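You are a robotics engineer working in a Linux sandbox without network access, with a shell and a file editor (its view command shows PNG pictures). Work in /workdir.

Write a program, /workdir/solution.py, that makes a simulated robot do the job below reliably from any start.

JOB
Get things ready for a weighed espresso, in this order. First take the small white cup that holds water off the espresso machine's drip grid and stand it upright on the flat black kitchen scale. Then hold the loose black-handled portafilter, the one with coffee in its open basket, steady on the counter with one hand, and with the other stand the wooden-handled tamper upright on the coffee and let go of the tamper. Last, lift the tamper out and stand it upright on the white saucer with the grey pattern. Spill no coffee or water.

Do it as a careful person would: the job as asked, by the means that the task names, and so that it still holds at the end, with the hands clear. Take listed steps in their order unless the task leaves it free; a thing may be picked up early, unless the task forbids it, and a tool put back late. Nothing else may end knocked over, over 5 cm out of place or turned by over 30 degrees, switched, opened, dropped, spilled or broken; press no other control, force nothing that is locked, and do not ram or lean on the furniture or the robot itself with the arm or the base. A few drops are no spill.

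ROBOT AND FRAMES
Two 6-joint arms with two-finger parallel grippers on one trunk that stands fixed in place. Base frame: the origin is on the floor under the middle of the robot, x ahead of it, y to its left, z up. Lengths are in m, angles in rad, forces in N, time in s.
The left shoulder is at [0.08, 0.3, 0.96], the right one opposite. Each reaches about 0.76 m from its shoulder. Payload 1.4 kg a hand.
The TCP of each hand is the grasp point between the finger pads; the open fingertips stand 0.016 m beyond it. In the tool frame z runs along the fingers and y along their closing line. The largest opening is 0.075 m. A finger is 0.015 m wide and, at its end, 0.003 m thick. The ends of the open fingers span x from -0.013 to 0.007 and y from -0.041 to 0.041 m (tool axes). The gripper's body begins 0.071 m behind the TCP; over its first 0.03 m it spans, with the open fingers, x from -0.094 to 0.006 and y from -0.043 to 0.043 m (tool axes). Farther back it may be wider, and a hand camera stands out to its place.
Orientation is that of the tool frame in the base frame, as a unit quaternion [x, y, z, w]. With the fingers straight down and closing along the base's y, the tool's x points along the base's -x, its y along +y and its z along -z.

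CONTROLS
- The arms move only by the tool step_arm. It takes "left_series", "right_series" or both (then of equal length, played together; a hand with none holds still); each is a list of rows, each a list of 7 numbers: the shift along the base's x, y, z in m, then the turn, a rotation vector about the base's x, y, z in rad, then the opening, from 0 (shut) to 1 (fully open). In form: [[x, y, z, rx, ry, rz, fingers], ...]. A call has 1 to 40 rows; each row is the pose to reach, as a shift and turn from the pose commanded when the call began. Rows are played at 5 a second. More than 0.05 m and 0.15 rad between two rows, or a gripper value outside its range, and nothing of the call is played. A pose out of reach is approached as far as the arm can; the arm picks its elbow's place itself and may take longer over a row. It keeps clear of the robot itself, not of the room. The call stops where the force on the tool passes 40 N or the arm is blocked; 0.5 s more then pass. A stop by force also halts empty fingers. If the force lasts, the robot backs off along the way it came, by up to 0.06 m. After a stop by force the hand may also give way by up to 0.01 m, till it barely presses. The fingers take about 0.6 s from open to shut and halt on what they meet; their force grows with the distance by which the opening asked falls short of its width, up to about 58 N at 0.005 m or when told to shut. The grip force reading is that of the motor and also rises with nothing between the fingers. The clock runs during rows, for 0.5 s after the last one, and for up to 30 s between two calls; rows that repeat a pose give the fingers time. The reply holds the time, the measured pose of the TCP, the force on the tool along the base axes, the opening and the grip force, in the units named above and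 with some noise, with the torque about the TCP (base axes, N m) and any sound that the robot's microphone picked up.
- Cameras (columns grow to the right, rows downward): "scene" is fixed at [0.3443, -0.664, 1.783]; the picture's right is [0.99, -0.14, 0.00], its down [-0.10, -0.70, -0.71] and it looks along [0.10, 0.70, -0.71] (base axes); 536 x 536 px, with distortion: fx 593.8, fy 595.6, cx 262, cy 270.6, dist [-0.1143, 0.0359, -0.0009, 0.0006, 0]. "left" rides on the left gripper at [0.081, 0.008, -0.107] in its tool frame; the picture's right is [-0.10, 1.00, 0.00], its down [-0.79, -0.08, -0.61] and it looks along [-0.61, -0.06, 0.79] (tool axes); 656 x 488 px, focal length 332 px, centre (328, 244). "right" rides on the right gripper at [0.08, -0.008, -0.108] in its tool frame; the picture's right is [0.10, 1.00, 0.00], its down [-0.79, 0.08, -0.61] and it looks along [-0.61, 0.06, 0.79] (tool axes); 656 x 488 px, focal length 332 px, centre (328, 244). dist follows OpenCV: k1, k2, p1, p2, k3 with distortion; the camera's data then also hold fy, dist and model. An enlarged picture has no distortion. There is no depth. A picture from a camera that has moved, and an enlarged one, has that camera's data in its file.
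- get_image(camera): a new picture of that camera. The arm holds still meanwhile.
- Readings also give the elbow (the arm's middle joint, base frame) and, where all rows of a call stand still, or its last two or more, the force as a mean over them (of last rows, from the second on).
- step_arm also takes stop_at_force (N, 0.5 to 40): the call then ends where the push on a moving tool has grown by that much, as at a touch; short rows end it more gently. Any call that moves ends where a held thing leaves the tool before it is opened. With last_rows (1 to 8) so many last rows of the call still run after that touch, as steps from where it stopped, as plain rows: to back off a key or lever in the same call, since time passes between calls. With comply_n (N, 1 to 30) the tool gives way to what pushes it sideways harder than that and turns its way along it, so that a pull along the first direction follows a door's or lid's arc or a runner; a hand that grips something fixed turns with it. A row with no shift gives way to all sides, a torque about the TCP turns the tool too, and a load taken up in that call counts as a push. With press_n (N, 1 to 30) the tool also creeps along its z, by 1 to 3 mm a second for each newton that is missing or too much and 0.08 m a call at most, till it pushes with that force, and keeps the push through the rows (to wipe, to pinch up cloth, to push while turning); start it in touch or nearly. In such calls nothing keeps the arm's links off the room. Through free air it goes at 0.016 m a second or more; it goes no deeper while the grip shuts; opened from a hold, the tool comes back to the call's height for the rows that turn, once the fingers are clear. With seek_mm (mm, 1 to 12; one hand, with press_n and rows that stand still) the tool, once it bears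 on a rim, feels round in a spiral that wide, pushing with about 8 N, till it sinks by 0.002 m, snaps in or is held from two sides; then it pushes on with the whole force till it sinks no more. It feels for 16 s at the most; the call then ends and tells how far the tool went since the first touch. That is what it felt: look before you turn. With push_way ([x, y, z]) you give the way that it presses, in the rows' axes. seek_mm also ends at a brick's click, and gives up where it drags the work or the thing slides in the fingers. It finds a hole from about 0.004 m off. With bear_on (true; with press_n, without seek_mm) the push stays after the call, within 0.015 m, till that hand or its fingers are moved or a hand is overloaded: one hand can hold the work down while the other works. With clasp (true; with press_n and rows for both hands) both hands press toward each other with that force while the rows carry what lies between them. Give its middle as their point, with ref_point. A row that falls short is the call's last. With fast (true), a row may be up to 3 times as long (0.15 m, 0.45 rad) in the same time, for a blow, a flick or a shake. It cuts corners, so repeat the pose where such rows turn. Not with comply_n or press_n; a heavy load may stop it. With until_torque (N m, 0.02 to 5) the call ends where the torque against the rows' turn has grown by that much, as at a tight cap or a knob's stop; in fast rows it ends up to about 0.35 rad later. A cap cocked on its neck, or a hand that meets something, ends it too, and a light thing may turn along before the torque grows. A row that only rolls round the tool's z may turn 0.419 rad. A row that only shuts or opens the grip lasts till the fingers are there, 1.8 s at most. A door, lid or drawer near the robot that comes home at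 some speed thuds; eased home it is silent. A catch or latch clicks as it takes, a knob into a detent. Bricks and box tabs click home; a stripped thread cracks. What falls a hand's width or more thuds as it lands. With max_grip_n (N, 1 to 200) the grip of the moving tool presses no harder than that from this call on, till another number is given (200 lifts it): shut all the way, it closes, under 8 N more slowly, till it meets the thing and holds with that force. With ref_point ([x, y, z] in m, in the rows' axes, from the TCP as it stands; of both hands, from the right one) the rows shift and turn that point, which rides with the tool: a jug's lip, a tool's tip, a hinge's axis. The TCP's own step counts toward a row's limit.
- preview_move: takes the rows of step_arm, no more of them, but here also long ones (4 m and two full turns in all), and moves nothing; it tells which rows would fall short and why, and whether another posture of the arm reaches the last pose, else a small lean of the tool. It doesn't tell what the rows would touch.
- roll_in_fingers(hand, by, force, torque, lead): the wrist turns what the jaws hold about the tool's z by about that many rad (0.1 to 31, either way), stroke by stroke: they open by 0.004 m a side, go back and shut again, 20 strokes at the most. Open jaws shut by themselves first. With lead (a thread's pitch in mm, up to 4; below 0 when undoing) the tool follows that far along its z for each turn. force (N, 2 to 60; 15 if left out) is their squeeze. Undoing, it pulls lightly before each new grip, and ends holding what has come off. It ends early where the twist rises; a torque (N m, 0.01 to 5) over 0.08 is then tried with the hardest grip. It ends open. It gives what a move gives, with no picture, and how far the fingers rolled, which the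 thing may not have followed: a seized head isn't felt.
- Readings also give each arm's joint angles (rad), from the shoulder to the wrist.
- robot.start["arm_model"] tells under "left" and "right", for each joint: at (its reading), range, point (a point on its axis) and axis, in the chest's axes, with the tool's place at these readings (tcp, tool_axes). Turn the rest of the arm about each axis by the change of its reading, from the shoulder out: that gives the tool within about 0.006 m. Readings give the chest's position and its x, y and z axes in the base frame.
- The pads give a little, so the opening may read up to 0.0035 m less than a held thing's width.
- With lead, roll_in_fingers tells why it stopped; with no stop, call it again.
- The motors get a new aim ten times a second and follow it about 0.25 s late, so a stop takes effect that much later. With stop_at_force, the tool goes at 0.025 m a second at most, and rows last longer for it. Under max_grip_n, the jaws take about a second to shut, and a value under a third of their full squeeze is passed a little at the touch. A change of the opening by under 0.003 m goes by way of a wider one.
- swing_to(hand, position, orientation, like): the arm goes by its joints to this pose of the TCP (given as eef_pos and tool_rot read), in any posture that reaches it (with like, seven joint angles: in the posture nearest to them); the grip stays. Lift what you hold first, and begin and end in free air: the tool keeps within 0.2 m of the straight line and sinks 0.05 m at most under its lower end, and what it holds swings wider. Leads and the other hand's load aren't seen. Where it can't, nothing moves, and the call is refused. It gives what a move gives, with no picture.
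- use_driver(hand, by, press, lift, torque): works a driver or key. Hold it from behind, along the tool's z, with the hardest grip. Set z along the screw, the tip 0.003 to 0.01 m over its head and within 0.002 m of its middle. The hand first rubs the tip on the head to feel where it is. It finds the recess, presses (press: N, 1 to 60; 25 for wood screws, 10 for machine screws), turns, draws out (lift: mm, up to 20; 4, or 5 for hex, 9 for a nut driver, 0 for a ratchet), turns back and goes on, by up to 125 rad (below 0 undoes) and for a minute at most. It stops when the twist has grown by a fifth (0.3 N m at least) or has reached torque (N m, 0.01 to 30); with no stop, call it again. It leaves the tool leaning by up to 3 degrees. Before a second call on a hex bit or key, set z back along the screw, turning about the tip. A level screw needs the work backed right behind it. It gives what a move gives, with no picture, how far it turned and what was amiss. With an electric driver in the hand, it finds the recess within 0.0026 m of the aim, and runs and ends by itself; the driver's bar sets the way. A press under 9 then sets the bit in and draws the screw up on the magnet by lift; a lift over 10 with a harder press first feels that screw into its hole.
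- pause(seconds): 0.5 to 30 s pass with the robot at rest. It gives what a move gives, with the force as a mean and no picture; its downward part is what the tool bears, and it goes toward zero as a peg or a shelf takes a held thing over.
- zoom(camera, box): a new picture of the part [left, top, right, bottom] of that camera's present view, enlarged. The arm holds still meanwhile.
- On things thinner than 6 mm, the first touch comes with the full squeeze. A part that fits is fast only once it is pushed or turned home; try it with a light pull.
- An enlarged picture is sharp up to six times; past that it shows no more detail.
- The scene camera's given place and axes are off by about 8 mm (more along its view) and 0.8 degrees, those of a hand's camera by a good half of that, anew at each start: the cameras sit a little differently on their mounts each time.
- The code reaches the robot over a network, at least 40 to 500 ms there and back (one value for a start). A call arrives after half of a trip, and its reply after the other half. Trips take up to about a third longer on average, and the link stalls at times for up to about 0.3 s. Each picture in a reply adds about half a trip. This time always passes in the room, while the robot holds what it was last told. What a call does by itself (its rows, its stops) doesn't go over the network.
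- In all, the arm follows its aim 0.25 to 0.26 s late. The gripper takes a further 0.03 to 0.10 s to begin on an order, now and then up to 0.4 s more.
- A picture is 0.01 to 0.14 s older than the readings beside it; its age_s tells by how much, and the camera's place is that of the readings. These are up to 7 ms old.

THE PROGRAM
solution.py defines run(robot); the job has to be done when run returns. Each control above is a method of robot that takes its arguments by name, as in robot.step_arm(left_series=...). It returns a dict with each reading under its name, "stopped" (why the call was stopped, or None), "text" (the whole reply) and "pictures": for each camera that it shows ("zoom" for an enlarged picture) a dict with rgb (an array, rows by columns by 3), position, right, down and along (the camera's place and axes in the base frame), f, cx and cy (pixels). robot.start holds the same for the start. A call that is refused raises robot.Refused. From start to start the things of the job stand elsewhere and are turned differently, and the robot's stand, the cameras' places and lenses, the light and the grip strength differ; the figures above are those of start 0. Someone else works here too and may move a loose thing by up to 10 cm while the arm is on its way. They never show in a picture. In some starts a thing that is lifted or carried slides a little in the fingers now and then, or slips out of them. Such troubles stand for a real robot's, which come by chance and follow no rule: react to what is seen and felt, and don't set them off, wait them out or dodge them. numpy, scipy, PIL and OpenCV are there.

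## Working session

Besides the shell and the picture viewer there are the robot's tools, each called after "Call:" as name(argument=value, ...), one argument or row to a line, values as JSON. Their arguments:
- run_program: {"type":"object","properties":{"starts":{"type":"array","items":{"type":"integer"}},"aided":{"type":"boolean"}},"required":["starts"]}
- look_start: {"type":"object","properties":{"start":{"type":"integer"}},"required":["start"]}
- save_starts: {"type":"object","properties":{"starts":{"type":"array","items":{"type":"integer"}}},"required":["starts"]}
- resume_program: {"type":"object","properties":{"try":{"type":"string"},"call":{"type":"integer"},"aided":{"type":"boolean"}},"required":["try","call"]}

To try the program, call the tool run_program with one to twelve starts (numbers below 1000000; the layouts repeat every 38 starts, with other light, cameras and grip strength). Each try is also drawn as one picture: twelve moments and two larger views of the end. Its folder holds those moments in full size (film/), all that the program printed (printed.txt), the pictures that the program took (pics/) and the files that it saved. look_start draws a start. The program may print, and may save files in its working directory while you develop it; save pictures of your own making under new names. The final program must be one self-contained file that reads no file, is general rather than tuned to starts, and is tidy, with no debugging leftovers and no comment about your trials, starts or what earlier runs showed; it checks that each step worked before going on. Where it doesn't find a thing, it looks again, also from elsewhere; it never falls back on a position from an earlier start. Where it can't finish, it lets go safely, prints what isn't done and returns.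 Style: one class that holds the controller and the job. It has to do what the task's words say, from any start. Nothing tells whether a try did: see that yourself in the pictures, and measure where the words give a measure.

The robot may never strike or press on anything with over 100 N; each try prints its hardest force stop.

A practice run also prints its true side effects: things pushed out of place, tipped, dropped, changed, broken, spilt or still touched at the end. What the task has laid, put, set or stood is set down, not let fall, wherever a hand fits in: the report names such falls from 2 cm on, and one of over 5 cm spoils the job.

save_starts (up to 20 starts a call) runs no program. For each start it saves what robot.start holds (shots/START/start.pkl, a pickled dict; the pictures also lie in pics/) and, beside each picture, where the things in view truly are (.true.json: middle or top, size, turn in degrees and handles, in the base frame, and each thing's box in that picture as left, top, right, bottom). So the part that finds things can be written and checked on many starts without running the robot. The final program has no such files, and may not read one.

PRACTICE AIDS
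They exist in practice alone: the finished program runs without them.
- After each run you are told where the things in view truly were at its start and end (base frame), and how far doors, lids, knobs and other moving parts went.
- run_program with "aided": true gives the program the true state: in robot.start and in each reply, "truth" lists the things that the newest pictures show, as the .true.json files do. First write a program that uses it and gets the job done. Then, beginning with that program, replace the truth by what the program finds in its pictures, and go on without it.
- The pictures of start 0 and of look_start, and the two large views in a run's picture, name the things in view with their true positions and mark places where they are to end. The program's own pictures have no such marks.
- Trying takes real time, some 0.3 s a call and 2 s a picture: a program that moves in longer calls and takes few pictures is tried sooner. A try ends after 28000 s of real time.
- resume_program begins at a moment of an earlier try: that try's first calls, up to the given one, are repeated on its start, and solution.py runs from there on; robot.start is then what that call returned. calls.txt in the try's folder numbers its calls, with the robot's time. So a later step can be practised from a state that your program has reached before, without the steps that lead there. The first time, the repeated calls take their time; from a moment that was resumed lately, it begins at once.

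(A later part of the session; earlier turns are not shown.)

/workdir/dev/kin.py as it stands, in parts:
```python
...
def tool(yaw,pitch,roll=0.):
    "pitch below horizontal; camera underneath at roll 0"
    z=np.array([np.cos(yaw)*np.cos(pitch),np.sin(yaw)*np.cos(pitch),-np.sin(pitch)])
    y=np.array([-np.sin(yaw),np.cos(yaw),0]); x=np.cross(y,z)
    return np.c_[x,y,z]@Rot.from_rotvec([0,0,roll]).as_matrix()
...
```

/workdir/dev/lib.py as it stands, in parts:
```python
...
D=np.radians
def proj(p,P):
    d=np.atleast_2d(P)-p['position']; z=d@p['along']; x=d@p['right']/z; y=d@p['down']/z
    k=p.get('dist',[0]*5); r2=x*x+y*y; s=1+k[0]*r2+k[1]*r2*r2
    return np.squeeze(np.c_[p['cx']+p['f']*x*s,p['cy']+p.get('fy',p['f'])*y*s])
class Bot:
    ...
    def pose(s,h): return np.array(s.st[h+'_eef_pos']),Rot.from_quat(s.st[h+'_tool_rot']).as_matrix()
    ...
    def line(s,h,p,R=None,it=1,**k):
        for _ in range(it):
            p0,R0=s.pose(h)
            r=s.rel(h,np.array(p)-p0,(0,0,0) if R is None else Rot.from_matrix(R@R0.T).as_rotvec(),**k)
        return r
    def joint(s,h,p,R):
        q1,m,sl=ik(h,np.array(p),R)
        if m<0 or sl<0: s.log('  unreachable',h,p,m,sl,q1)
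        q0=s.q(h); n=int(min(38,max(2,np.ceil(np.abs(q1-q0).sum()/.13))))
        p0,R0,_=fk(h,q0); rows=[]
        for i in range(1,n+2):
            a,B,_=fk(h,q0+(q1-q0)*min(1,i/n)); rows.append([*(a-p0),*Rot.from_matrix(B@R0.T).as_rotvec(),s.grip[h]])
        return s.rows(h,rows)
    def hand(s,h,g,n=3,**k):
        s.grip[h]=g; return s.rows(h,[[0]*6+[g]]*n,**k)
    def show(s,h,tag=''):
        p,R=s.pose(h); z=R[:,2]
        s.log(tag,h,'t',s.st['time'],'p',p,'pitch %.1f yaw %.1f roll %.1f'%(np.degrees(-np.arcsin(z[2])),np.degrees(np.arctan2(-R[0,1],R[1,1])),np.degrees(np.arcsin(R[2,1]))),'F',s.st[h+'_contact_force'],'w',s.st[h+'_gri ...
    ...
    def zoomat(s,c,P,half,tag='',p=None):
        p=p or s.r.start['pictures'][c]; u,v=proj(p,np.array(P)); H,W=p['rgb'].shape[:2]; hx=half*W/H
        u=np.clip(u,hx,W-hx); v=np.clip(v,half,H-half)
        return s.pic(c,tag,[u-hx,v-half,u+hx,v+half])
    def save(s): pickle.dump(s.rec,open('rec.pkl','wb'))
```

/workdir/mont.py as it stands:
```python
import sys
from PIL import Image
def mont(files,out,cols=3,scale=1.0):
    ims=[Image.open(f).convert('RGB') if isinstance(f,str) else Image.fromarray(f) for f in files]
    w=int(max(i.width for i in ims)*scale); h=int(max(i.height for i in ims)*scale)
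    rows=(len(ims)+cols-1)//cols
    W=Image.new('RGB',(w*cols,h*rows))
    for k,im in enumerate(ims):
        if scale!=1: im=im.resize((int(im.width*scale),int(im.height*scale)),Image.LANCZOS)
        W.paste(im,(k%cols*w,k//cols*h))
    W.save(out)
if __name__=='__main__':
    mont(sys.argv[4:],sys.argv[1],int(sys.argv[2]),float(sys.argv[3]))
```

Call:
run_program(
  starts=[0],
  aided=true,
)

```text
start 0: the program ran to its end; ended at 62 s after 70 calls; force stops 0; side effects: none; picture: runs/005_start0/film.png
truly, at the start (base frame, m): espresso cup middle [0.772, 0.237, 1.032], turned -98.0 degrees; kitchen scale pan top [0.478, 0.28, 0.923], turned -90.0 degrees; portafilter middle [0.581, 0.0, 0.938], turned 92.0 degrees; tamper middle [0.452, 0.105, 0.948], turned 127.0 degrees; left portafilter top [0.51, -0.002, 0.955], turned 92.0 degrees; saucer middle [0.446, -0.167, 0.913], turned 158.0 degrees; kitchen scale tare button middle [0.374, 0.225, 0.924], slid to -0.0 (shut 0.0, open 0.002); kitchen scale middle [0.46, 0.28, 0.914], turned -90.0 degrees; steel milk jug middle [0.598, -0.43, 0.96], turned -95.0 degrees; dry rag middle [0.668, 0.131, 0.917], its own corners [[0.611, 0.19, 0.908], [0.607, 0.18, 0.914], [0.591, 0.169, 0.915], [0.612, 0.189, 0.924]], 29% lying open
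truly, at the end (base frame, m): espresso cup middle [0.772, 0.237, 1.032], turned -98.0 degrees; kitchen scale pan top [0.478, 0.28, 0.923], turned -90.0 degrees; portafilter middle [0.581, 0.0, 0.938], turned 92.0 degrees; tamper middle [0.452, 0.105, 0.948], turned 127.0 degrees; left portafilter top [0.51, -0.002, 0.955], turned 92.0 degrees; saucer middle [0.446, -0.167, 0.913], turned 158.0 degrees; kitchen scale middle [0.46, 0.28, 0.914], turned -90.0 degrees; kitchen scale tare button middle [0.374, 0.225, 0.924], slid to -0.0 (shut 0.0, open 0.002); dry rag middle [0.668, 0.131, 0.917], its own corners [[0.611, 0.19, 0.908], [0.607, 0.18, 0.914], [0.591, 0.169, 0.915], [0.612, 0.189, 0.924]], 29% lying open; portafilter middle [0.714, 0.082, 1.123], turned -100.0 degrees; drip grid middle [0.767, 0.229, 1.015], turned -90.0 degrees; hot water spout middle [0.805, 0.235, 1.138], turned to 0.0 degrees (shut -24.0, open 24.0); right brew lever middle [0.747, 0.089, 1.312], turned to -28.0 degrees (shut -28.0, open 28.0); steel milk jug middle [0.598, -0.43, 0.96], turned -95.0 degrees; boiler down key middle [0.883, 0.263, 1.08], slid to -0.0 (shut 0.0, open 0.001); right group heater switch middle [0.875, 0.063, 1.056], turned to -20.0 degrees (shut 20.0, open -20.0)
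truly, parts that move: kitchen scale tare button slides from 0 (shut) to 2 (open) mm: -0 at the start, -0 to -0 on the way, -0 at the end; hot water spout turns from -24 (shut) to 24 (open) degrees: 0 at the start, 0 to 0 on the way, 0 at the end; left brew lever turns from -28 (shut) to 28 (open) degrees: -28 at the start, -28 to -28 on the way, -28 at the end; right brew lever turns from -28 (shut) to 28 (open) degrees: -28 at the start, -28 to -28 on the way, -28 at the end; steam wand turns from 0 (shut) to 30 (open) degrees: -0 at the start, -0 to -0 on the way, -0 at the end; main switch turns from -35 (shut) to 35 (open) degrees: 35 at the start, 35 to 35 on the way, 35 at the end; boiler down key slides from 0 (shut) to 1 (open) mm: -0 at the start, -0 to -0 on the way, -0 at the end; boiler up key slides from 0 (shut) to 1 (open) mm: -0 at the start, -0 to -0 on the way, -0 at the end
```

```bash
cd /workdir; cat runs/005_start0/log.txt; python3 mont.py /tmp/a.png 3 0.8 runs/005_start0/pics/0*[1-9]*_left.png; python3 - <<'E'
import pickle
R=pickle.load(open('/workdir/runs/005_start0/rec.pkl','rb'))
seen=set()
for r in R:
    for t in r['truth']:
        k=(t['name'],tuple(t.get('centre',t.get('top'))))
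        if k not in seen and k[1][0]>.69: seen.add(k); print({a:b for a,b in t.items() if a!='box'})
E
```

```text
(0.42, 0.25, 1.15) 0 55 left t 2.7 p [0.4171 0.2506 1.1504] pitch 55.2 yaw -0.2 roll -0.2 F [-3.7, 1.4, -4.1] w 0.0751 g 0.2
   again left t 3.7 p [0.4201 0.2498 1.15  ] pitch 55.1 yaw -0.2 roll -0.2 F [-3.0, 1.0, -2.0] w 0.0751 g 0.0
(0.45, 0.15, 1.08) -25 55 left t 6.6 p [0.4509 0.1527 1.0851] pitch 54.3 yaw -24.1 roll 0.5 F [0.0, 0.9, 2.1] w 0.0751 g 0.0
   again left t 7.6 p [0.4511 0.1498 1.0782] pitch 55.1 yaw -25.0 roll 0.3 F [-1.8, 2.3, -2.0] w 0.0751 g 0.1
(0.45, 0.05, 1.08) -35 45 left t 9.7 p [0.4505 0.0493 1.0781] pitch 45.5 yaw -35.5 roll -0.1 F [0.3, 0.1, 2.5] w 0.0751 g 0.0
   again left t 10.7 p [0.4514 0.0483 1.0759] pitch 45.3 yaw -35.2 roll -0.3 F [4.1, -2.6, 2.9] w 0.0751 g 0.1
(0.55, 0.25, 1.15) 0 30 left t 13.4 p [0.5469 0.2499 1.1391] pitch 31.6 yaw -0.5 roll 0.4 F [0.3, -0.2, -1.9] w 0.0751 g 0.0
   again left t 14.4 p [0.5513 0.2493 1.1546] pitch 29.1 yaw -0.0 roll -0.3 F [-0.4, 0.6, -2.5] w 0.0751 g 0.1
(0.62, 0.27, 1.15) -10 20 left t 17.2 p [0.6182 0.2696 1.1583] pitch 19.3 yaw -9.2 roll -0.3 F [-6.1, -0.7, -3.4] w 0.0751 g 0.0
   again left t 18.2 p [0.6201 0.2706 1.1541] pitch 19.6 yaw -10.0 roll 0.0 F [-1.2, -0.8, 0.0] w 0.0751 g 0.0
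(0.68, 0.27, 1.08) -15 10 left t 21.1 p [0.6827 0.2693 1.0836] pitch 9.4 yaw -15.0 roll 0.5 F [0.1, -1.2, 2.4] w 0.0751 g 0.0
   again left t 22.1 p [0.6813 0.2694 1.0797] pitch 9.9 yaw -15.3 roll 0.1 F [-0.2, 0.0, 1.4] w 0.0751 g 0.2
 left t 26.6 p [0.5005 0.202  1.0843] pitch 46.4 yaw -9.9 roll -0.4 F [0.5, 0.8, -1.8] w 0.0751 g 0.2
0 1 [ 1.1 -0.3  2.1] [-5.5, 1.1, -4.8]
0 1 [ 0.4 -0.1  1.4] [-3.8, 1.1, -2.8]
0 1 [2.8 0.1 4.9] [-4.9, 1.5, -4.4]
0 1 [ 1.1 -0.4 -0.3] [-4.7, 1.4, -4.2]
0 1 [2.1 0.3 0.4] [-4.9, 1.7, -5.4]
0 1 [ 2.1 -0.3 -0.5] [-4.9, 1.3, -4.0]
0 -1 [-0.5 -0.5  0.1] [0.3, 0.3, 0.5]
0 -1 [-0.9 -0.1 -2.3] [5.0, -1.0, 4.6]
0 -1 [-1.5  0.3 -2.8] [4.2, -0.3, 3.0]
0 -1 [-2.  -0.2  0.3] [4.1, -0.4, 2.0]
0 -1 [-2.1  0.6  0.5] [5.4, -1.7, 1.6]
0 -1 [-2.   0.  -0.4] [4.4, 0.6, 2.4]
0 -1 [-2.2  0.3 -1. ] [7.2, -0.6, 4.6]
0 -1 [-2.4  0.4  0. ] [5.3, -1.2, 2.8]
0 -1 [-2.8 -0.6 -0.1] [3.9, -1.4, 3.2]
1 1 [ 0.5  1.3 -0.3] [2.8, -0.7, 1.5]
1 1 [0.  0.7 0.2] [7.6, -2.2, 5.2]
1 1 [0.2 2.1 0.1] [4.0, -1.1, 2.0]
1 1 [-0.4  2.4  1.1] [1.6, -1.2, 1.1]
1 1 [0.7 2.6 0.3] [3.4, -1.4, 2.2]
1 1 [-0.6  1.5  0.5] [4.2, -1.1, 3.1]
1 -1 [-0.2 -0.9 -0.2] [4.7, -1.3, 2.8]
1 -1 [-0.3 -1.5  0. ] [4.4, -0.4, 3.4]
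1 -1 [ 0.  -0.8 -0.1] [-0.8, 0.6, -0.2]
1 -1 [-0.4 -1.8  0.1] [2.3, 0.3, 0.7]
1 -1 [-0.6 -2.5 -0.2] [0.5, 1.2, -1.2]
1 -1 [-0.3 -2.1  0.2] [0.2, 0.5, -1.3]
1 -1 [-0.6 -1.6  0.1] [-0.8, 1.9, -0.7]
1 -1 [ 0.3 -1.8  1.1] [0.8, 1.0, -0.1]
1 -1 [-0.6 -2.6  0.2] [-1.6, 1.7, -0.8]
2 1 [ 0.9 -0.4  3.7] [-3.5, 2.2, -3.3]
2 1 [0.2 0.  3.4] [-3.6, 2.1, -3.5]
2 1 [0.  0.4 1.4] [-6.4, 2.2, -4.5]
2 1 [ 0.2 -0.6  2.4] [-3.8, 2.1, -2.9]
2 1 [0.3 0.1 1.6] [-4.2, 1.8, -4.8]
2 1 [-0.5  0.9  1.4] [-7.4, 2.0, -7.7]
2 -1 [-0.1 -0.9  0.9] [-2.0, 0.7, -1.4]
2 -1 [-0.3 -0.4 -0.8] [0.3, 0.4, 1.4]
2 -1 [ 0.2  0.3 -4.4] [2.5, 0.2, 2.4]
2 -1 [ 0.3 -0.2 -3.3] [1.5, -0.6, 2.9]
2 -1 [ 0.5 -0.1 -2.7] [2.5, 0.6, 2.6]
2 -1 [-0.1  0.1 -4.1] [2.9, -0.3, 3.3]
2 -1 [ 0.5 -0.1 -3. ] [3.5, -0.6, 2.7]
2 -1 [-0.5  0.  -3.1] [1.0, 0.5, 0.5]
2 -1 [ 0.6 -0.6 -1.4] [4.4, -0.7, 2.5]
{'name': 'espresso cup', 'centre': [0.772, 0.237, 1.032], 'size': [0.084, 0.063, 0.053], 'yaw': -98.0, 'tilt': 0, 'foot_top_z': [1.005, 1.058]}
{'name': 'portafilter', 'centre': [0.714, 0.082, 1.123], 'size': [0.085, 0.211, 0.073], 'yaw': -100.0, 'tilt': 0, 'foot_top_z': [1.087, 1.16], 'handles': [[0.679, 0.088, 1.118]]}
{'name': 'drip grid', 'centre': [0.767, 0.229, 1.015], 'size': [0.752, 0.132, 0.032], 'yaw': -90.0, 'tilt': 0, 'foot_top_z': [0.999, 1.031], 'handles': [[0.768, 0.597, 1.027]]}
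{'name': 'hot water spout', 'centre': [0.805, 0.235, 1.138], 'handles': [[0.78, 0.235, 1.14]], 'moves': 'turns', 'axis': [0.0, 0.0, 1.0], 'pivot': [0.892, 0.236, 1.177], 'now': 0.0, 'shut_open': [-24.0, 24.0]}
{'name': 'left brew lever', 'centre': [0.747, 0.41, 1.312], 'handles': [[0.712, 0.429, 1.316]], 'moves': 'turns', 'axis': [0.0, 0.0, 1.0], 'pivot': [0.783, 0.392, 1.3], 'now': -28.0, 'shut_open': [-28.0, 28.0]}
{'name': 'right brew lever', 'centre': [0.747, 0.089, 1.312], 'handles': [[0.712, 0.108, 1.316]], 'moves': 'turns', 'axis': [0.0, 0.0, 1.0], 'pivot': [0.783, 0.07, 1.3], 'now': -28.0, 'shut_open': [-28.0, 28.0]}
{'name': 'steam wand rag', 'centre': [0.765, -0.101, 1.013], 'corners': [[0.833, -0.151, 1.017], [0.834, -0.048, 1.009], [0.697, -0.049, 1.016], [0.696, -0.154, 1.014]], 'top_z': 1.021, 'own_corners': [[0.836, -0.059, 1.02], [0.837, -0.14, 1.015], [0.698, -0.142, 1.014], [0.697, -0.062, 1.02]], 'lies_open': 0.38}
{'name': 'steam wand', 'centre': [0.775, -0.108, 1.167], 'handles': [[0.747, -0.12, 1.187]], 'moves': 'turns', 'axis': [-0.39, 0.92, 0.0], 'pivot': [0.902, -0.056, 1.205], 'now': -0.0, 'shut_open': [0.0, 30.0]}
{'name': 'boiler down key', 'centre': [0.883, 0.263, 1.08], 'handles': [[0.882, 0.263, 1.08]], 'moves': 'slides', 'axis': [1.0, 0.0, 0.0], 'now': -0.0, 'shut_open': [0.0, 0.001]}
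{'name': 'boiler up key', 'centre': [0.883, 0.254, 1.08], 'handles': [[0.882, 0.254, 1.08]], 'moves': 'slides', 'axis': [1.0, 0.0, 0.0], 'now': -0.0, 'shut_open': [0.0, 0.001]}
{'name': 'boiler set key', 'centre': [0.883, 0.245, 1.08], 'handles': [[0.882, 0.245, 1.08]], 'moves': 'slides', 'axis': [1.0, 0.0, 0.0], 'now': -0.0, 'shut_open': [0.0, 0.001]}
{'name': 'left temperature up key', 'centre': [0.884, 0.389, 1.066], 'handles': [[0.883, 0.389, 1.066]], 'moves': 'slides', 'axis': [1.0, 0.0, 0.0], 'now': -0.0, 'shut_open': [0.0, 0.001]}
{'name': 'left group heater switch', 'centre': [0.875, 0.407, 1.054], 'handles': [[0.873, 0.407, 1.055]], 'moves': 'turns', 'axis': [0.0, -1.0, 0.0], 'pivot': [0.882, 0.407, 1.052], 'now': -20.0, 'shut_open': [20.0, -20.0]}
{'name': 'left temperature down key', 'centre': [0.884, 0.4, 1.066], 'handles': [[0.883, 0.4, 1.066]], 'moves': 'slides', 'axis': [1.0, 0.0, 0.0], 'now': -0.0, 'shut_open': [0.0, 0.001]}
{'name': 'right group heater switch', 'centre': [0.875, 0.063, 1.056], 'handles': [[0.873, 0.063, 1.057]], 'moves': 'turns', 'axis': [0.0, -1.0, 0.0], 'pivot': [0.882, 0.063, 1.054], 'now': -20.0, 'shut_open': [20.0, -20.0]}
```

View /tmp/a.png

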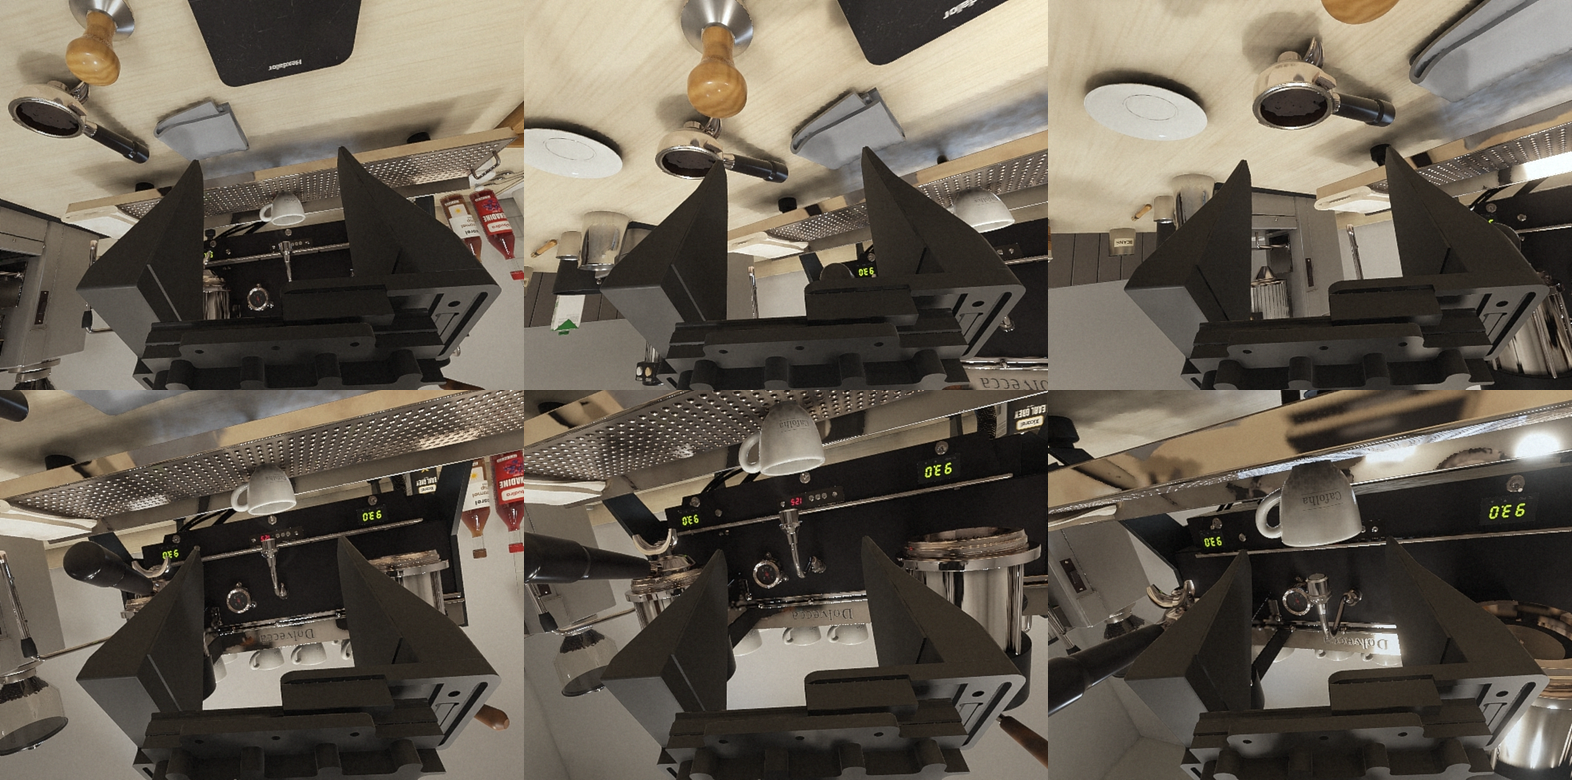

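```bash
cd /workdir; cat > solution.py <<'E'
import sys; sys.path.insert(0,'/workdir/dev')
from lib import *
def run(robot):
    b=Bot(robot)
    cup=np.array(b.T['espresso cup']['centre'])+[.0015,.0104,0]
    tam=np.array(b.T['tamper']['centre']); bas=np.array(b.T['left portafilter']['top']); sau=np.array(b.T['saucer']['centre']); pf=np.array([.581,0,.938])
    def look(h,P,dist,yaw,pitch,z,halves,tag,via=None):
        p=np.array([P[0]-dist*np.cos(D(yaw)),P[1]-dist*np.sin(D(yaw)),z]); R=tool(D(yaw),D(pitch))
        b.joint(h,[p[0],p[1],max(z,1.06)],R); b.line(h,p,R); b.show(h,tag)
        pic=b.pic(h,tag)
        for Q,hf in halves: b.zoomat(h,Q,hf,tag,pic)
        if z<1.06: b.line(h,[p[0],p[1],1.06])
    look('left',tam,.11,-60,45,.96,[(tam,90)],'tamper side')
    look('left',bas,.0,-35,60,1.07,[(bas,70),(pf,160)],'pf top')
    look('left',cup,.10,-5,15,1.075,[(cup,70)],'cup side')
    b.zoomat('scene',b.pose('left')[0]-[.08,0,0],75,'hand')
    b.joint('left',[.4,.35,1.1],tool(0,D(60)))
    look('right',sau,.0,20,70,1.05,[(sau,130)],'saucer')
    look('right',pf+[-.03,0,0],.09,70,45,.965,[(pf,200),(bas,100)],'pf side')
    b.zoomat('scene',b.pose('right')[0]+[0,-.03,0.04],75,'hand')
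    b.save()
E
```

```text
(no output)
```

Call:
run_program(
  starts=[0],
  aided=true,
)

```text
start 0: the program ran to its end; ended at 47 s after 28 calls; force stops 1, the hardest at 40 N; side effects: right portafilter was pushed out of place; picture: runs/006_start0/film.png
truly, at the start (base frame, m): espresso cup middle [0.772, 0.237, 1.032], turned -98.0 degrees; kitchen scale pan top [0.478, 0.28, 0.923], turned -90.0 degrees; portafilter middle [0.581, 0.0, 0.938], turned 92.0 degrees; tamper middle [0.452, 0.105, 0.948], turned 127.0 degrees; left portafilter top [0.51, -0.002, 0.955], turned 92.0 degrees; saucer middle [0.446, -0.167, 0.913], turned 158.0 degrees; kitchen scale tare button middle [0.374, 0.225, 0.924], slid to -0.0 (shut 0.0, open 0.002); kitchen scale middle [0.46, 0.28, 0.914], turned -90.0 degrees; steel milk jug middle [0.598, -0.43, 0.96], turned -95.0 degrees; dry rag middle [0.668, 0.131, 0.917], its own corners [[0.611, 0.19, 0.908], [0.607, 0.18, 0.914], [0.591, 0.169, 0.915], [0.612, 0.189, 0.924]], 29% lying open
truly, at the end (base frame, m): espresso cup middle [0.775, 0.239, 1.032], turned -96.0 degrees; kitchen scale pan top [0.478, 0.28, 0.923], turned -90.0 degrees; portafilter middle [0.581, 0.0, 0.938], turned 92.0 degrees; tamper middle [0.452, 0.105, 0.948], turned 127.0 degrees; left portafilter top [0.51, -0.002, 0.955], turned 92.0 degrees; saucer middle [0.446, -0.167, 0.913], turned 158.0 degrees; kitchen scale middle [0.46, 0.28, 0.914], turned -90.0 degrees; kitchen scale tare button middle [0.374, 0.225, 0.924], slid to -0.0 (shut 0.0, open 0.002); steam wand rag middle [0.765, -0.101, 1.013], its own corners [[0.836, -0.059, 1.02], [0.837, -0.14, 1.015], [0.698, -0.142, 1.014], [0.697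, -0.062, 1.02]], 38% lying open; steam wand middle [0.775, -0.108, 1.167], turned to -0.0 degrees (shut 0.0, open 30.0); dry rag middle [0.668, 0.131, 0.917], its own corners [[0.611, 0.19, 0.908], [0.607, 0.18, 0.914], [0.591, 0.169, 0.915], [0.612, 0.189, 0.924]], 29% lying open; portafilter middle [0.786, 0.144, 1.038], turned -151.0 degrees; steel milk jug middle [0.598, -0.43, 0.96], turned -95.0 degrees; right brew lever middle [0.747, 0.089, 1.312], turned to -28.0 degrees (shut -28.0, open 28.0); right temperature up key middle [0.884, 0.034, 1.066], slid to -0.0 (shut 0.0, open 0.001); right group heater switch middle [0.875, 0.063, 1.056], turned to -20.0 degrees (shut 20.0, open -20.0)
truly, parts that move: kitchen scale tare button slides from 0 (shut) to 2 (open) mm: -0 at the start, -0 to -0 on the way, -0 at the end; hot water spout turns from -24 (shut) to 24 (open) degrees: 0 at the start, 0 to 0 on the way, 0 at the end; steam wand turns from 0 (shut) to 30 (open) degrees: -0 at the start, -0 to -0 on the way, -0 at the end; right group heater switch turns from 20 (shut) to -20 (open) degrees: -20 at the start, -20 to -20 on the way, -20 at the end; right temperature up key slides from 0 (shut) to 1 (open) mm: -0 at the start, -0 to -0 on the way, -0 at the end; right temperature down key slides from 0 (shut) to 1 (open) mm: -0 at the start, -0 to -0 on the way, -0 at the end; left brew lever turns from -28 (shut) to 28 (open) degrees: -28 at the start, -28 to -28 on the way, -28 at the end; right brew lever turns from -28 (shut) to 28 (open) degrees: -28 at the start, -28 to -28 on the way, -28 at the end
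```

```bash
cd /workdir; cat runs/006_start0/log.txt; python3 - <<'E'
import pickle
from mont import mont
R=pickle.load(open('/workdir/runs/006_start0/rec.pkl','rb'))
Z=[r for r in R if r['box'] is not None]
print([r['tag'] for r in Z])
mont([r['pic']['rgb'] for r in Z],'/tmp/a.png',3,0.85)
E
```

```text
tamper side left t 6.2 p [0.3979 0.1987 0.9665] pitch 44.3 yaw -60.3 roll 1.0 F [-0.5, 0.8, 2.4] w 0.0751 g 0.0
  unreachable left [np.float64(0.51), np.float64(-0.002), 1.07] 0.07086441239730634 -0.03975802019379571 [ 0.5893  0.9127  0.2404  1.465   1.56   -0.0187]
  ! stopped in row 38 (left hand): the force on the tool passed its limit at 40 N (the readings are from after the stop); the commanded pose is now the measured one ['stops so far: 1, the hardest at 40 N', 'stopped in row 38 (left hand): the force on the tool passed its limit at 40 N (the readings are from after the stop); the commanded pose is now the measured one']
  ! None ["left hand out of reach, approached as far as the arm can: row 1 (row 1: the arm can't take that pose from this posture; short by 0.01 m and 0.0 rad)", 'stops so far: 1, the hardest at 40 N']
pf top left t 17.7 p [0.5056 0.0048 1.0154] pitch 59.1 yaw -35.8 roll -0.2 F [-26.3, 17.5, -18.8] w 0.0749 g 0.1
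  ! None ['stops so far: 1, the hardest at 40 N']
  ! None ['stops so far: 1, the hardest at 40 N']
cup side left t 25.9 p [0.674  0.2557 1.0744] pitch 14.9 yaw -5.1 roll -0.3 F [2.3, 1.0, -1.0] w 0.0751 g 0.1
  ! None ['stops so far: 1, the hardest at 40 N']
  ! None ['stops so far: 1, the hardest at 40 N']
  ! None ['stops so far: 1, the hardest at 40 N']
saucer right t 37.0 p [ 0.4472 -0.1657  1.0545] pitch 69.5 yaw 20.2 roll -0.0 F [0.7, 0.0, 2.0] w 0.0751 g 0.0
  ! None ['stops so far: 1, the hardest at 40 N']
  ! None ['stops so far: 1, the hardest at 40 N']
  ! None ['stops so far: 1, the hardest at 40 N']
pf side right t 44.0 p [ 0.522  -0.0846  0.9542] pitch 45.6 yaw 70.2 roll 0.9 F [3.7, 2.0, 1.2] w 0.0751 g 0.1
  ! None ['stops so far: 1, the hardest at 40 N']
['tamper side', 'pf top', 'pf top', 'cup side', 'hand', 'saucer', 'pf side', 'pf side', 'hand']
```

View /tmp/a.png

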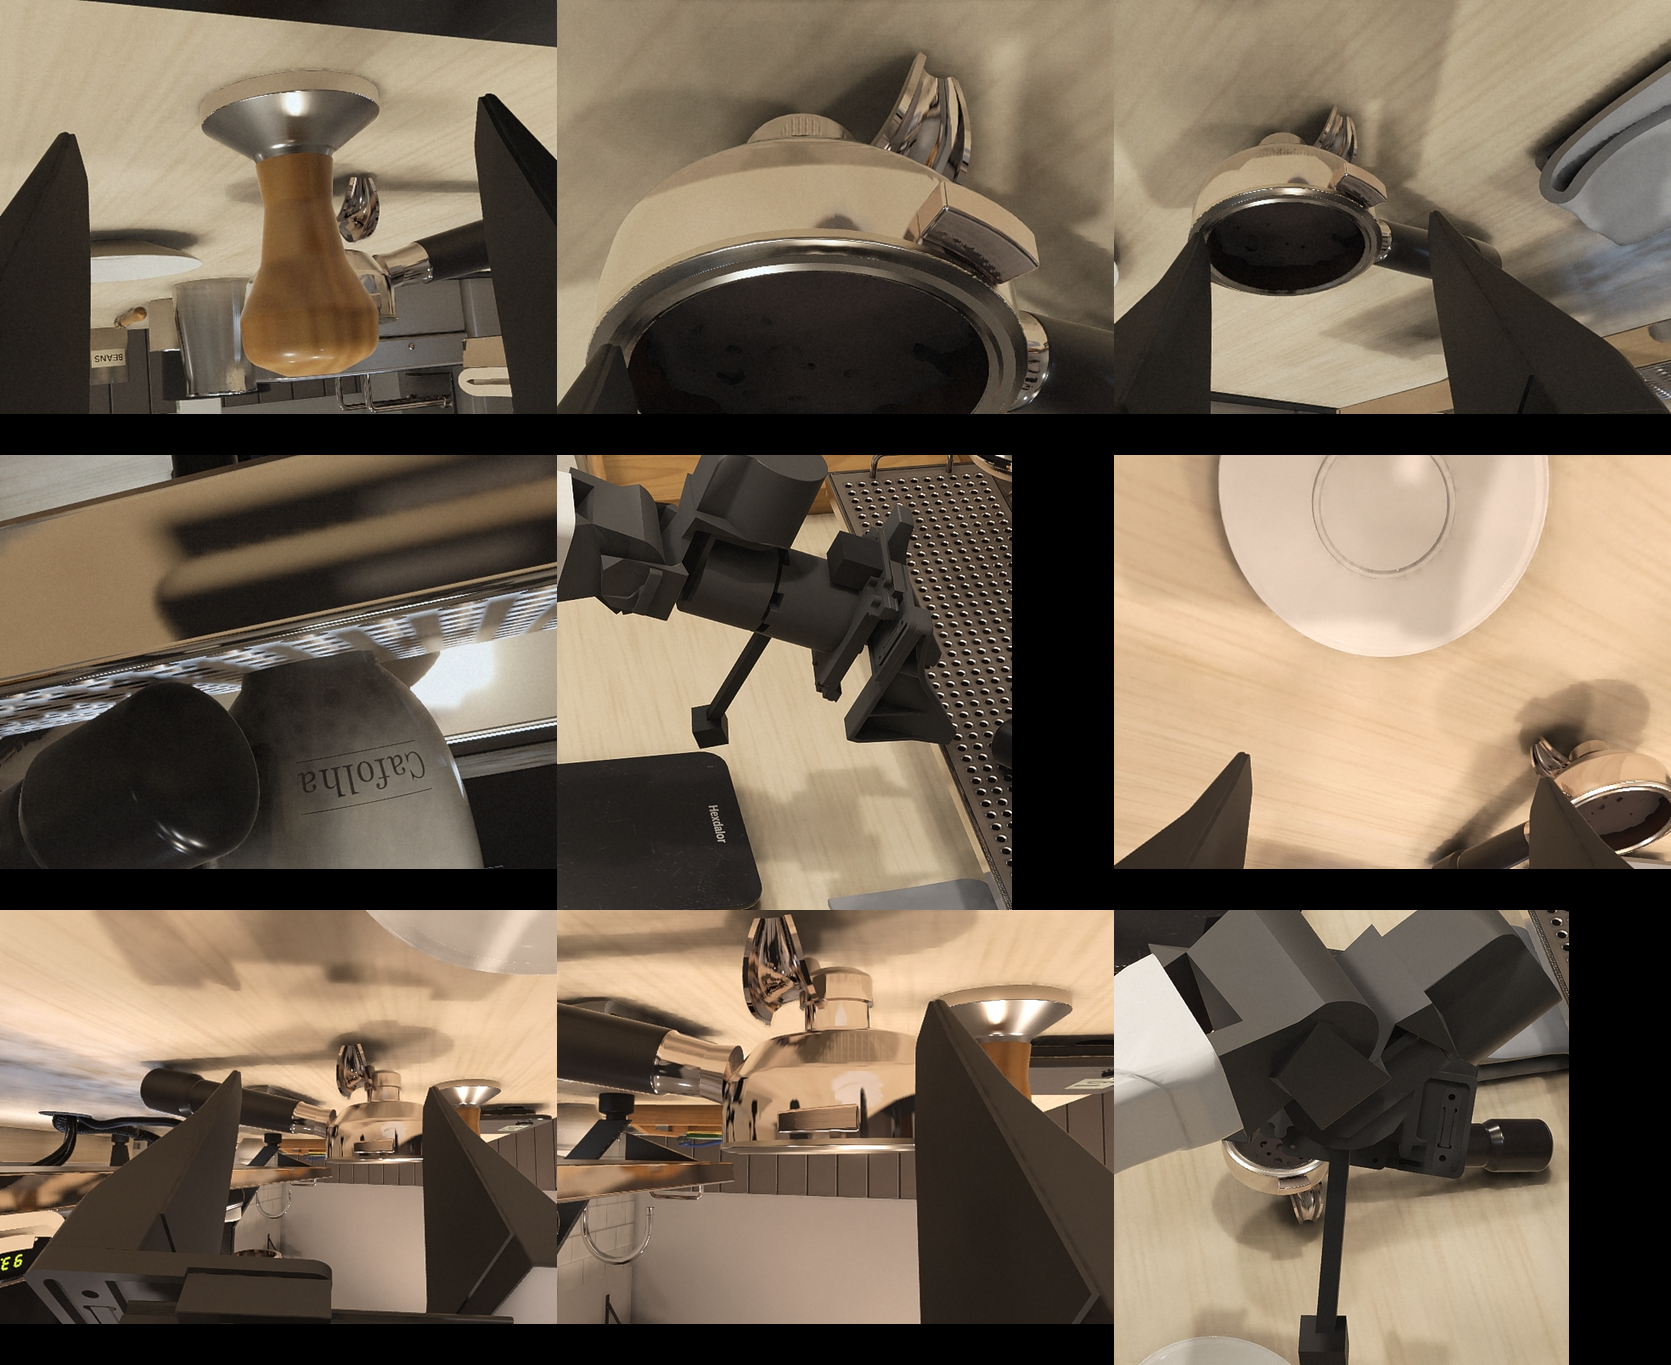

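```bash
cd /workdir; cat > solution.py <<'E'
import sys; sys.path.insert(0,'/workdir/dev')
from lib import *
def run(robot):
    b=Bot(robot); h='left'
    cup=np.array(b.T['espresso cup']['centre'])+[.0015,.0104,0]
    c=robot.start['pictures']['scene']['position']
    for p,R in [((.40,.12,1.10),tool(D(-10),D(45))),((.40,.12,1.10),tool(D(-10),D(40),D(-90))),((.40,.12,1.10),tool(D(-10),D(40),D(90)))]:
        b.joint(h,p,R); b.show(h)
        b.zoomat('scene',b.pose(h)[0]-.11*R[:,2]-.02*R[:,0],100,'hand')
    b.joint(h,(.45,.3,1.12),tool(0,D(30)))
    for p,pitch in [((.60,.26,1.12),20),((.66,.26,1.10),15)]:
        b.joint(h,p,tool(D(-5),D(pitch))); pic=b.pic(h,'cup'); b.zoomat(h,cup+[0,0,.012],75,'cup',pic)
    b.joint(h,(.45,.3,1.12),tool(0,D(30)))
    for g in (1,.56,.3,0):
        b.hand(h,g); b.show(h); b.pic(h,'fingers')
    b.save()
E
```

```text
(no output)
```

Call:
run_program(
  starts=[0],
  aided=true,
)

```text
start 0: the program ran to its end; ended at 35 s after 22 calls; force stops 0; side effects: none; picture: runs/007_start0/film.png
truly, at the start (base frame, m): espresso cup middle [0.772, 0.237, 1.032], turned -98.0 degrees; kitchen scale pan top [0.478, 0.28, 0.923], turned -90.0 degrees; portafilter middle [0.581, 0.0, 0.938], turned 92.0 degrees; tamper middle [0.452, 0.105, 0.948], turned 127.0 degrees; left portafilter top [0.51, -0.002, 0.955], turned 92.0 degrees; saucer middle [0.446, -0.167, 0.913], turned 158.0 degrees; kitchen scale tare button middle [0.374, 0.225, 0.924], slid to -0.0 (shut 0.0, open 0.002); kitchen scale middle [0.46, 0.28, 0.914], turned -90.0 degrees; steel milk jug middle [0.598, -0.43, 0.96], turned -95.0 degrees; dry rag middle [0.668, 0.131, 0.917], its own corners [[0.611, 0.19, 0.908], [0.607,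 0.18, 0.914], [0.591, 0.169, 0.915], [0.612, 0.189, 0.924]], 29% lying open
truly, at the end (base frame, m): espresso cup middle [0.772, 0.237, 1.032], turned -98.0 degrees; kitchen scale pan top [0.478, 0.28, 0.923], turned -90.0 degrees; portafilter middle [0.581, 0.0, 0.938], turned 92.0 degrees; tamper middle [0.452, 0.105, 0.948], turned 127.0 degrees; left portafilter top [0.51, -0.002, 0.955], turned 92.0 degrees; saucer middle [0.446, -0.167, 0.913], turned 158.0 degrees; kitchen scale middle [0.46, 0.28, 0.914], turned -90.0 degrees; kitchen scale tare button middle [0.374, 0.225, 0.924], slid to -0.0 (shut 0.0, open 0.002); dry rag middle [0.668, 0.131, 0.917], its own corners [[0.611, 0.19, 0.908], [0.607, 0.18, 0.914], [0.591, 0.169, 0.915], [0.612, 0.189, 0.924]], 29% lying open; drip grid middle [0.767, 0.229, 1.015], turned -90.0 degrees; portafilter middle [0.714, 0.082, 1.123], turned -100.0 degrees; hot water spout middle [0.805, 0.235, 1.138], turned to 0.0 degrees (shut -24.0, open 24.0); steel milk jug middle [0.598, -0.43, 0.96], turned -95.0 degrees; left brew lever middle [0.747, 0.41, 1.312], turned to -28.0 degrees (shut -28.0, open 28.0); right brew lever middle [0.747, 0.089, 1.312], turned to -28.0 degrees (shut -28.0, open 28.0); boiler down key middle [0.883, 0.263, 1.08], slid to -0.0 (shut 0.0, open 0.001)
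truly, parts that move: kitchen scale tare button slides from 0 (shut) to 2 (open) mm: -0 at the start, -0 to -0 on the way, -0 at the end; right brew lever turns from -28 (shut) to 28 (open) degrees: -28 at the start, -28 to -28 on the way, -28 at the end; hot water spout turns from -24 (shut) to 24 (open) degrees: 0 at the start, 0 to 0 on the way, 0 at the end; steam wand turns from 0 (shut) to 30 (open) degrees: -0 at the start, -0 to -0 on the way, -0 at the end; left brew lever turns from -28 (shut) to 28 (open) degrees: -28 at the start, -28 to -28 on the way, -28 at the end; left temperature down key slides from 0 (shut) to 1 (open) mm: -0 at the start, -0 to -0 on the way, -0 at the end; boiler down key slides from 0 (shut) to 1 (open) mm: -0 at the start, -0 to -0 on the way, -0 at the end; boiler up key slides from 0 (shut) to 1 (open) mm: -0 at the start, -0 to -0 on the way, -0 at the end
```

```bash
cd /workdir; cat runs/007_start0/log.txt; cat > dev/ortho.py <<'E'
import numpy as np, cv2
from lib import proj
def plane_view(pic,O,A,B,ra,rb,res=0.0005,grid=0.02):
    "resample picture on plane O + a A + b B; a to the right, b up"
    a=np.arange(ra[0],ra[1],res); b=np.arange(rb[1],rb[0],-res)
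    aa,bb=np.meshgrid(a,b); P=np.array(O)+aa[...,None]*np.array(A)+bb[...,None]*np.array(B)
    uv=proj(pic,P.reshape(-1,3)).reshape(*aa.shape,2).astype(np.float32)
    im=cv2.remap(pic['rgb'],uv[...,0],uv[...,1],cv2.INTER_LINEAR)
    im=(255*(im/255.)**.7).astype(np.uint8); ov=im.copy()
    for v in np.arange(np.ceil(ra[0]/grid),ra[1]/grid)*grid:
        x=int(round((v-ra[0])/res)); cv2.line(ov,(x,0),(x,len(b)),(0,255,255),1); cv2.putText(im,'%d'%round(v*1000),(x+1,10),0,.35,(255,255,0))
    for v in np.arange(np.ceil(rb[0]/grid),rb[1]/grid)*grid:
        y=int(round((rb[1]-v)/res)); cv2.line(ov,(0,y),(len(a),y),(0,255,255),1); cv2.putText(im,'%d'%round(v*1000),(0,y-1),0,.35,(255,255,0))
    return cv2.addWeighted(im,.8,ov,.2,0)
E
python3 - <<'E'
import sys; sys.path.insert(0,'/workdir/dev')
import pickle
from mont import mont
from lib import *
from ortho import *
R=pickle.load(open('/workdir/runs/007_start0/rec.pkl','rb'))
out=[]
for k,r in enumerate(R[:3]):
    p=np.array(r['st']['left_eef_pos']); M=Rot.from_quat(r['st']['left_tool_rot']).as_matrix()
    d=M.T@(r['pic']['position']-p); print(d/np.linalg.norm(d))
    out.append(r['pic']['rgb'])
out+= [R[4]['pic']['rgb'],R[6]['pic']['rgb'],R[8]['pic']['rgb']]
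mont(out,'/tmp/a.png',3,0.85)
E
```

```text
 left t 3.8 p [0.3995 0.1211 1.0946] pitch 46.2 yaw -10.1 roll 0.4 F [1.6, -0.6, 0.8] w 0.0751 g 0.2
 left t 8.8 p [0.3993 0.1171 1.1035] pitch 40.2 yaw 79.4 roll -49.8 F [1.4, -1.3, 0.3] w 0.0751 g 0.1
 left t 15.5 p [0.4003 0.1219 1.102 ] pitch 40.8 yaw -97.9 roll 49.1 F [-1.4, 3.3, -2.5] w 0.0751 g 0.0
  ! None ['left_mean force: [3.14, -0.53, 2.21]', 'right_mean force: [-0.23, -0.03, 0.13]']
 left t 30.5 p [0.4572 0.2992 1.1226] pitch 28.8 yaw -0.3 roll -0.3 F [3.5, -0.3, 1.4] w 0.0751 g 0.2
  ! None ['left_mean force: [1.47, -0.92, 0.85]', 'right_mean force: [-0.15, 0.05, -0.02]']
 left t 32.0 p [0.4566 0.2995 1.1215] pitch 29.1 yaw -0.4 roll -0.3 F [2.2, 0.4, 0.7] w 0.0419 g 0.0
  ! None ['left_mean force: [2.26, -0.14, 1.74]', 'right_mean force: [-0.08, 0.23, 0.05]']
 left t 33.5 p [0.4565 0.2997 1.1215] pitch 29.1 yaw -0.1 roll -0.2 F [2.9, 0.0, 1.3] w 0.023 g 0.0
  ! None ['left_mean force: [2.36, -0.53, 1.88]', 'right_mean force: [-0.2, 0.18, 0.1]']
 left t 35.1 p [0.4565 0.2996 1.1215] pitch 29.1 yaw -0.3 roll -0.2 F [1.5, 0.0, 1.4] w 0.0 g 44.5
[-0.5169 -0.7443 -0.423 ]
[ 0.7392 -0.5564 -0.3794]
[-0.7669  0.5276 -0.3653]
```

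View /tmp/a.png

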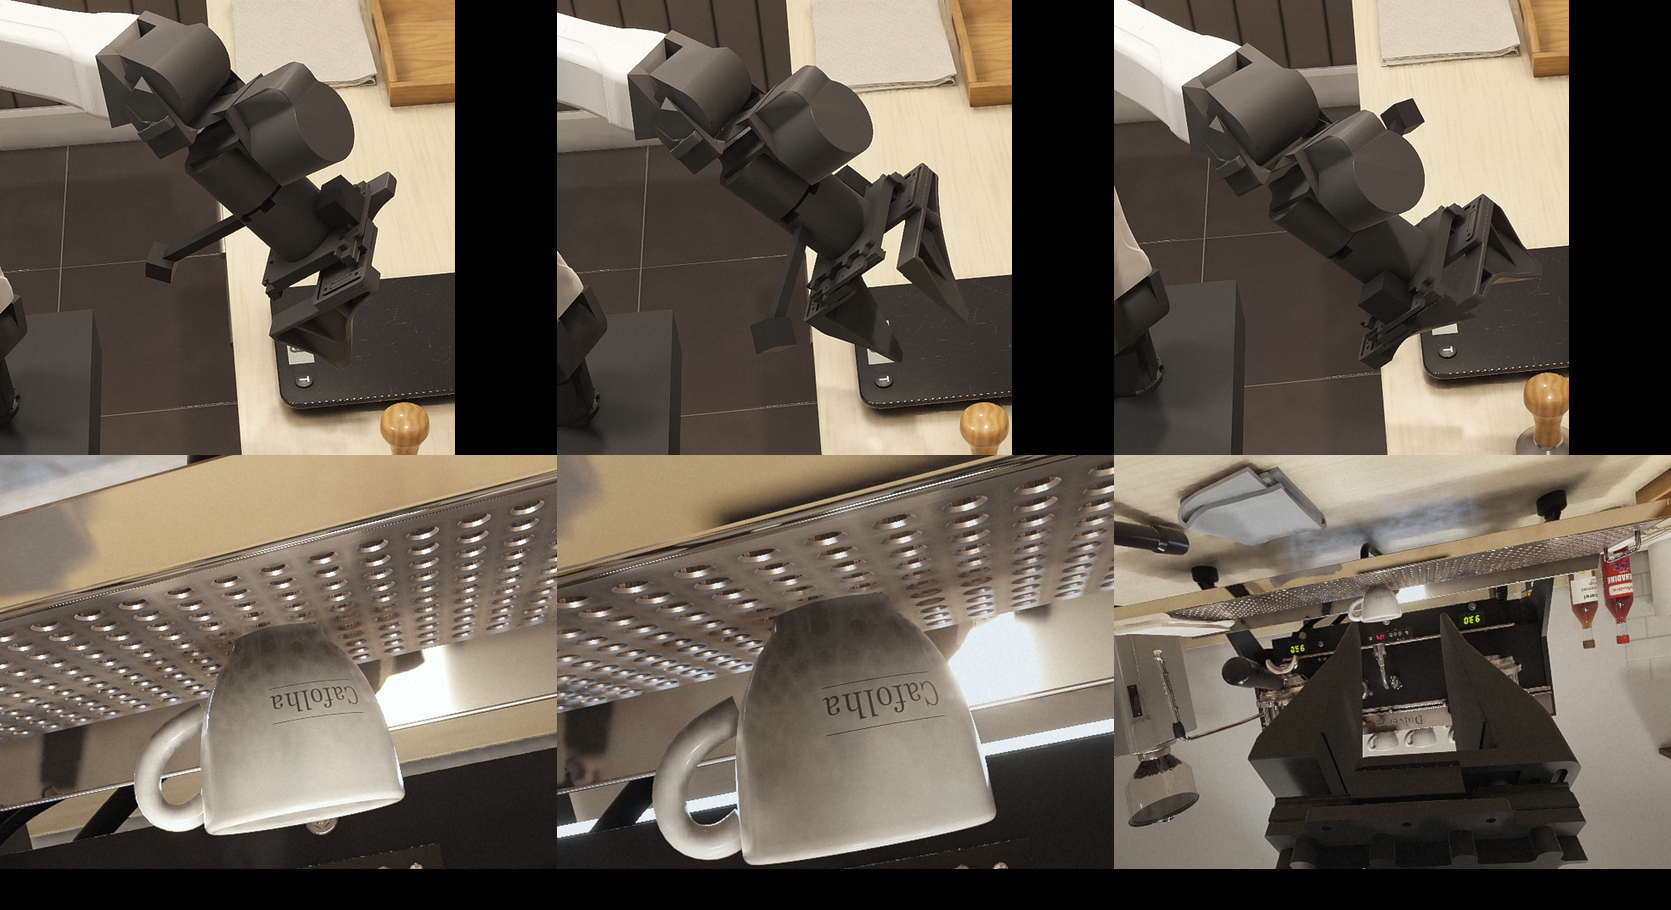

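```bash
cd /workdir; cat > /tmp/t.py <<'E'
import sys; sys.path.insert(0,'/workdir/dev'); sys.path.insert(0,'/workdir')
import pickle,cv2
from mont import mont
from lib import *
R=pickle.load(open('/workdir/runs/007_start0/rec.pkl','rb'))
def intool(r,h='left'):
    p=np.array(r['st'][h+'_eef_pos']); M=Rot.from_quat(r['st'][h+'_tool_rot']).as_matrix(); q=dict(r['pic'])
    q['position']=M.T@(q['position']-p)
    for k in('right','down','along'): q[k]=M.T@q[k]
    return q
F=[r for r in R if r['tag']=='fingers']
out=[]
for r in F:
    q=intool(r); im=(255*(q['rgb']/255.)**.5).astype(np.uint8); w=r['st']['left_gripper_width']/2
    for s in(1,-1):
        for P in [(0.007,w,.016),(-.013,w,.016),(0,w,0),(.007,w+.03,-.055),(-.02,w+.03,-.055),(-.05,w+.03,-.055),(-.05,w,-.055)]:
            u,v=proj(q,np.array(P)*[1,s,1]); cv2.circle(im,(int(u),int(v)),2,(255,0,0),-1)
    for x in range(0,656,50): cv2.line(im,(x,150),(x,156),(0,0,255)); cv2.putText(im,str(x),(x,148),0,.35,(0,0,255))
    out.append(im[130:])
print(q['position'],q['right'],q['down'],q['along'])
mont(out,'/tmp/a.png',2,1.2)
E
python3 /tmp/t.py
```

```text
[ 0.0808  0.008  -0.1086] [-0.0978  0.9952 -0.0013] [-0.7875 -0.0783 -0.6112] [-0.6083 -0.0587  0.7915]
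```

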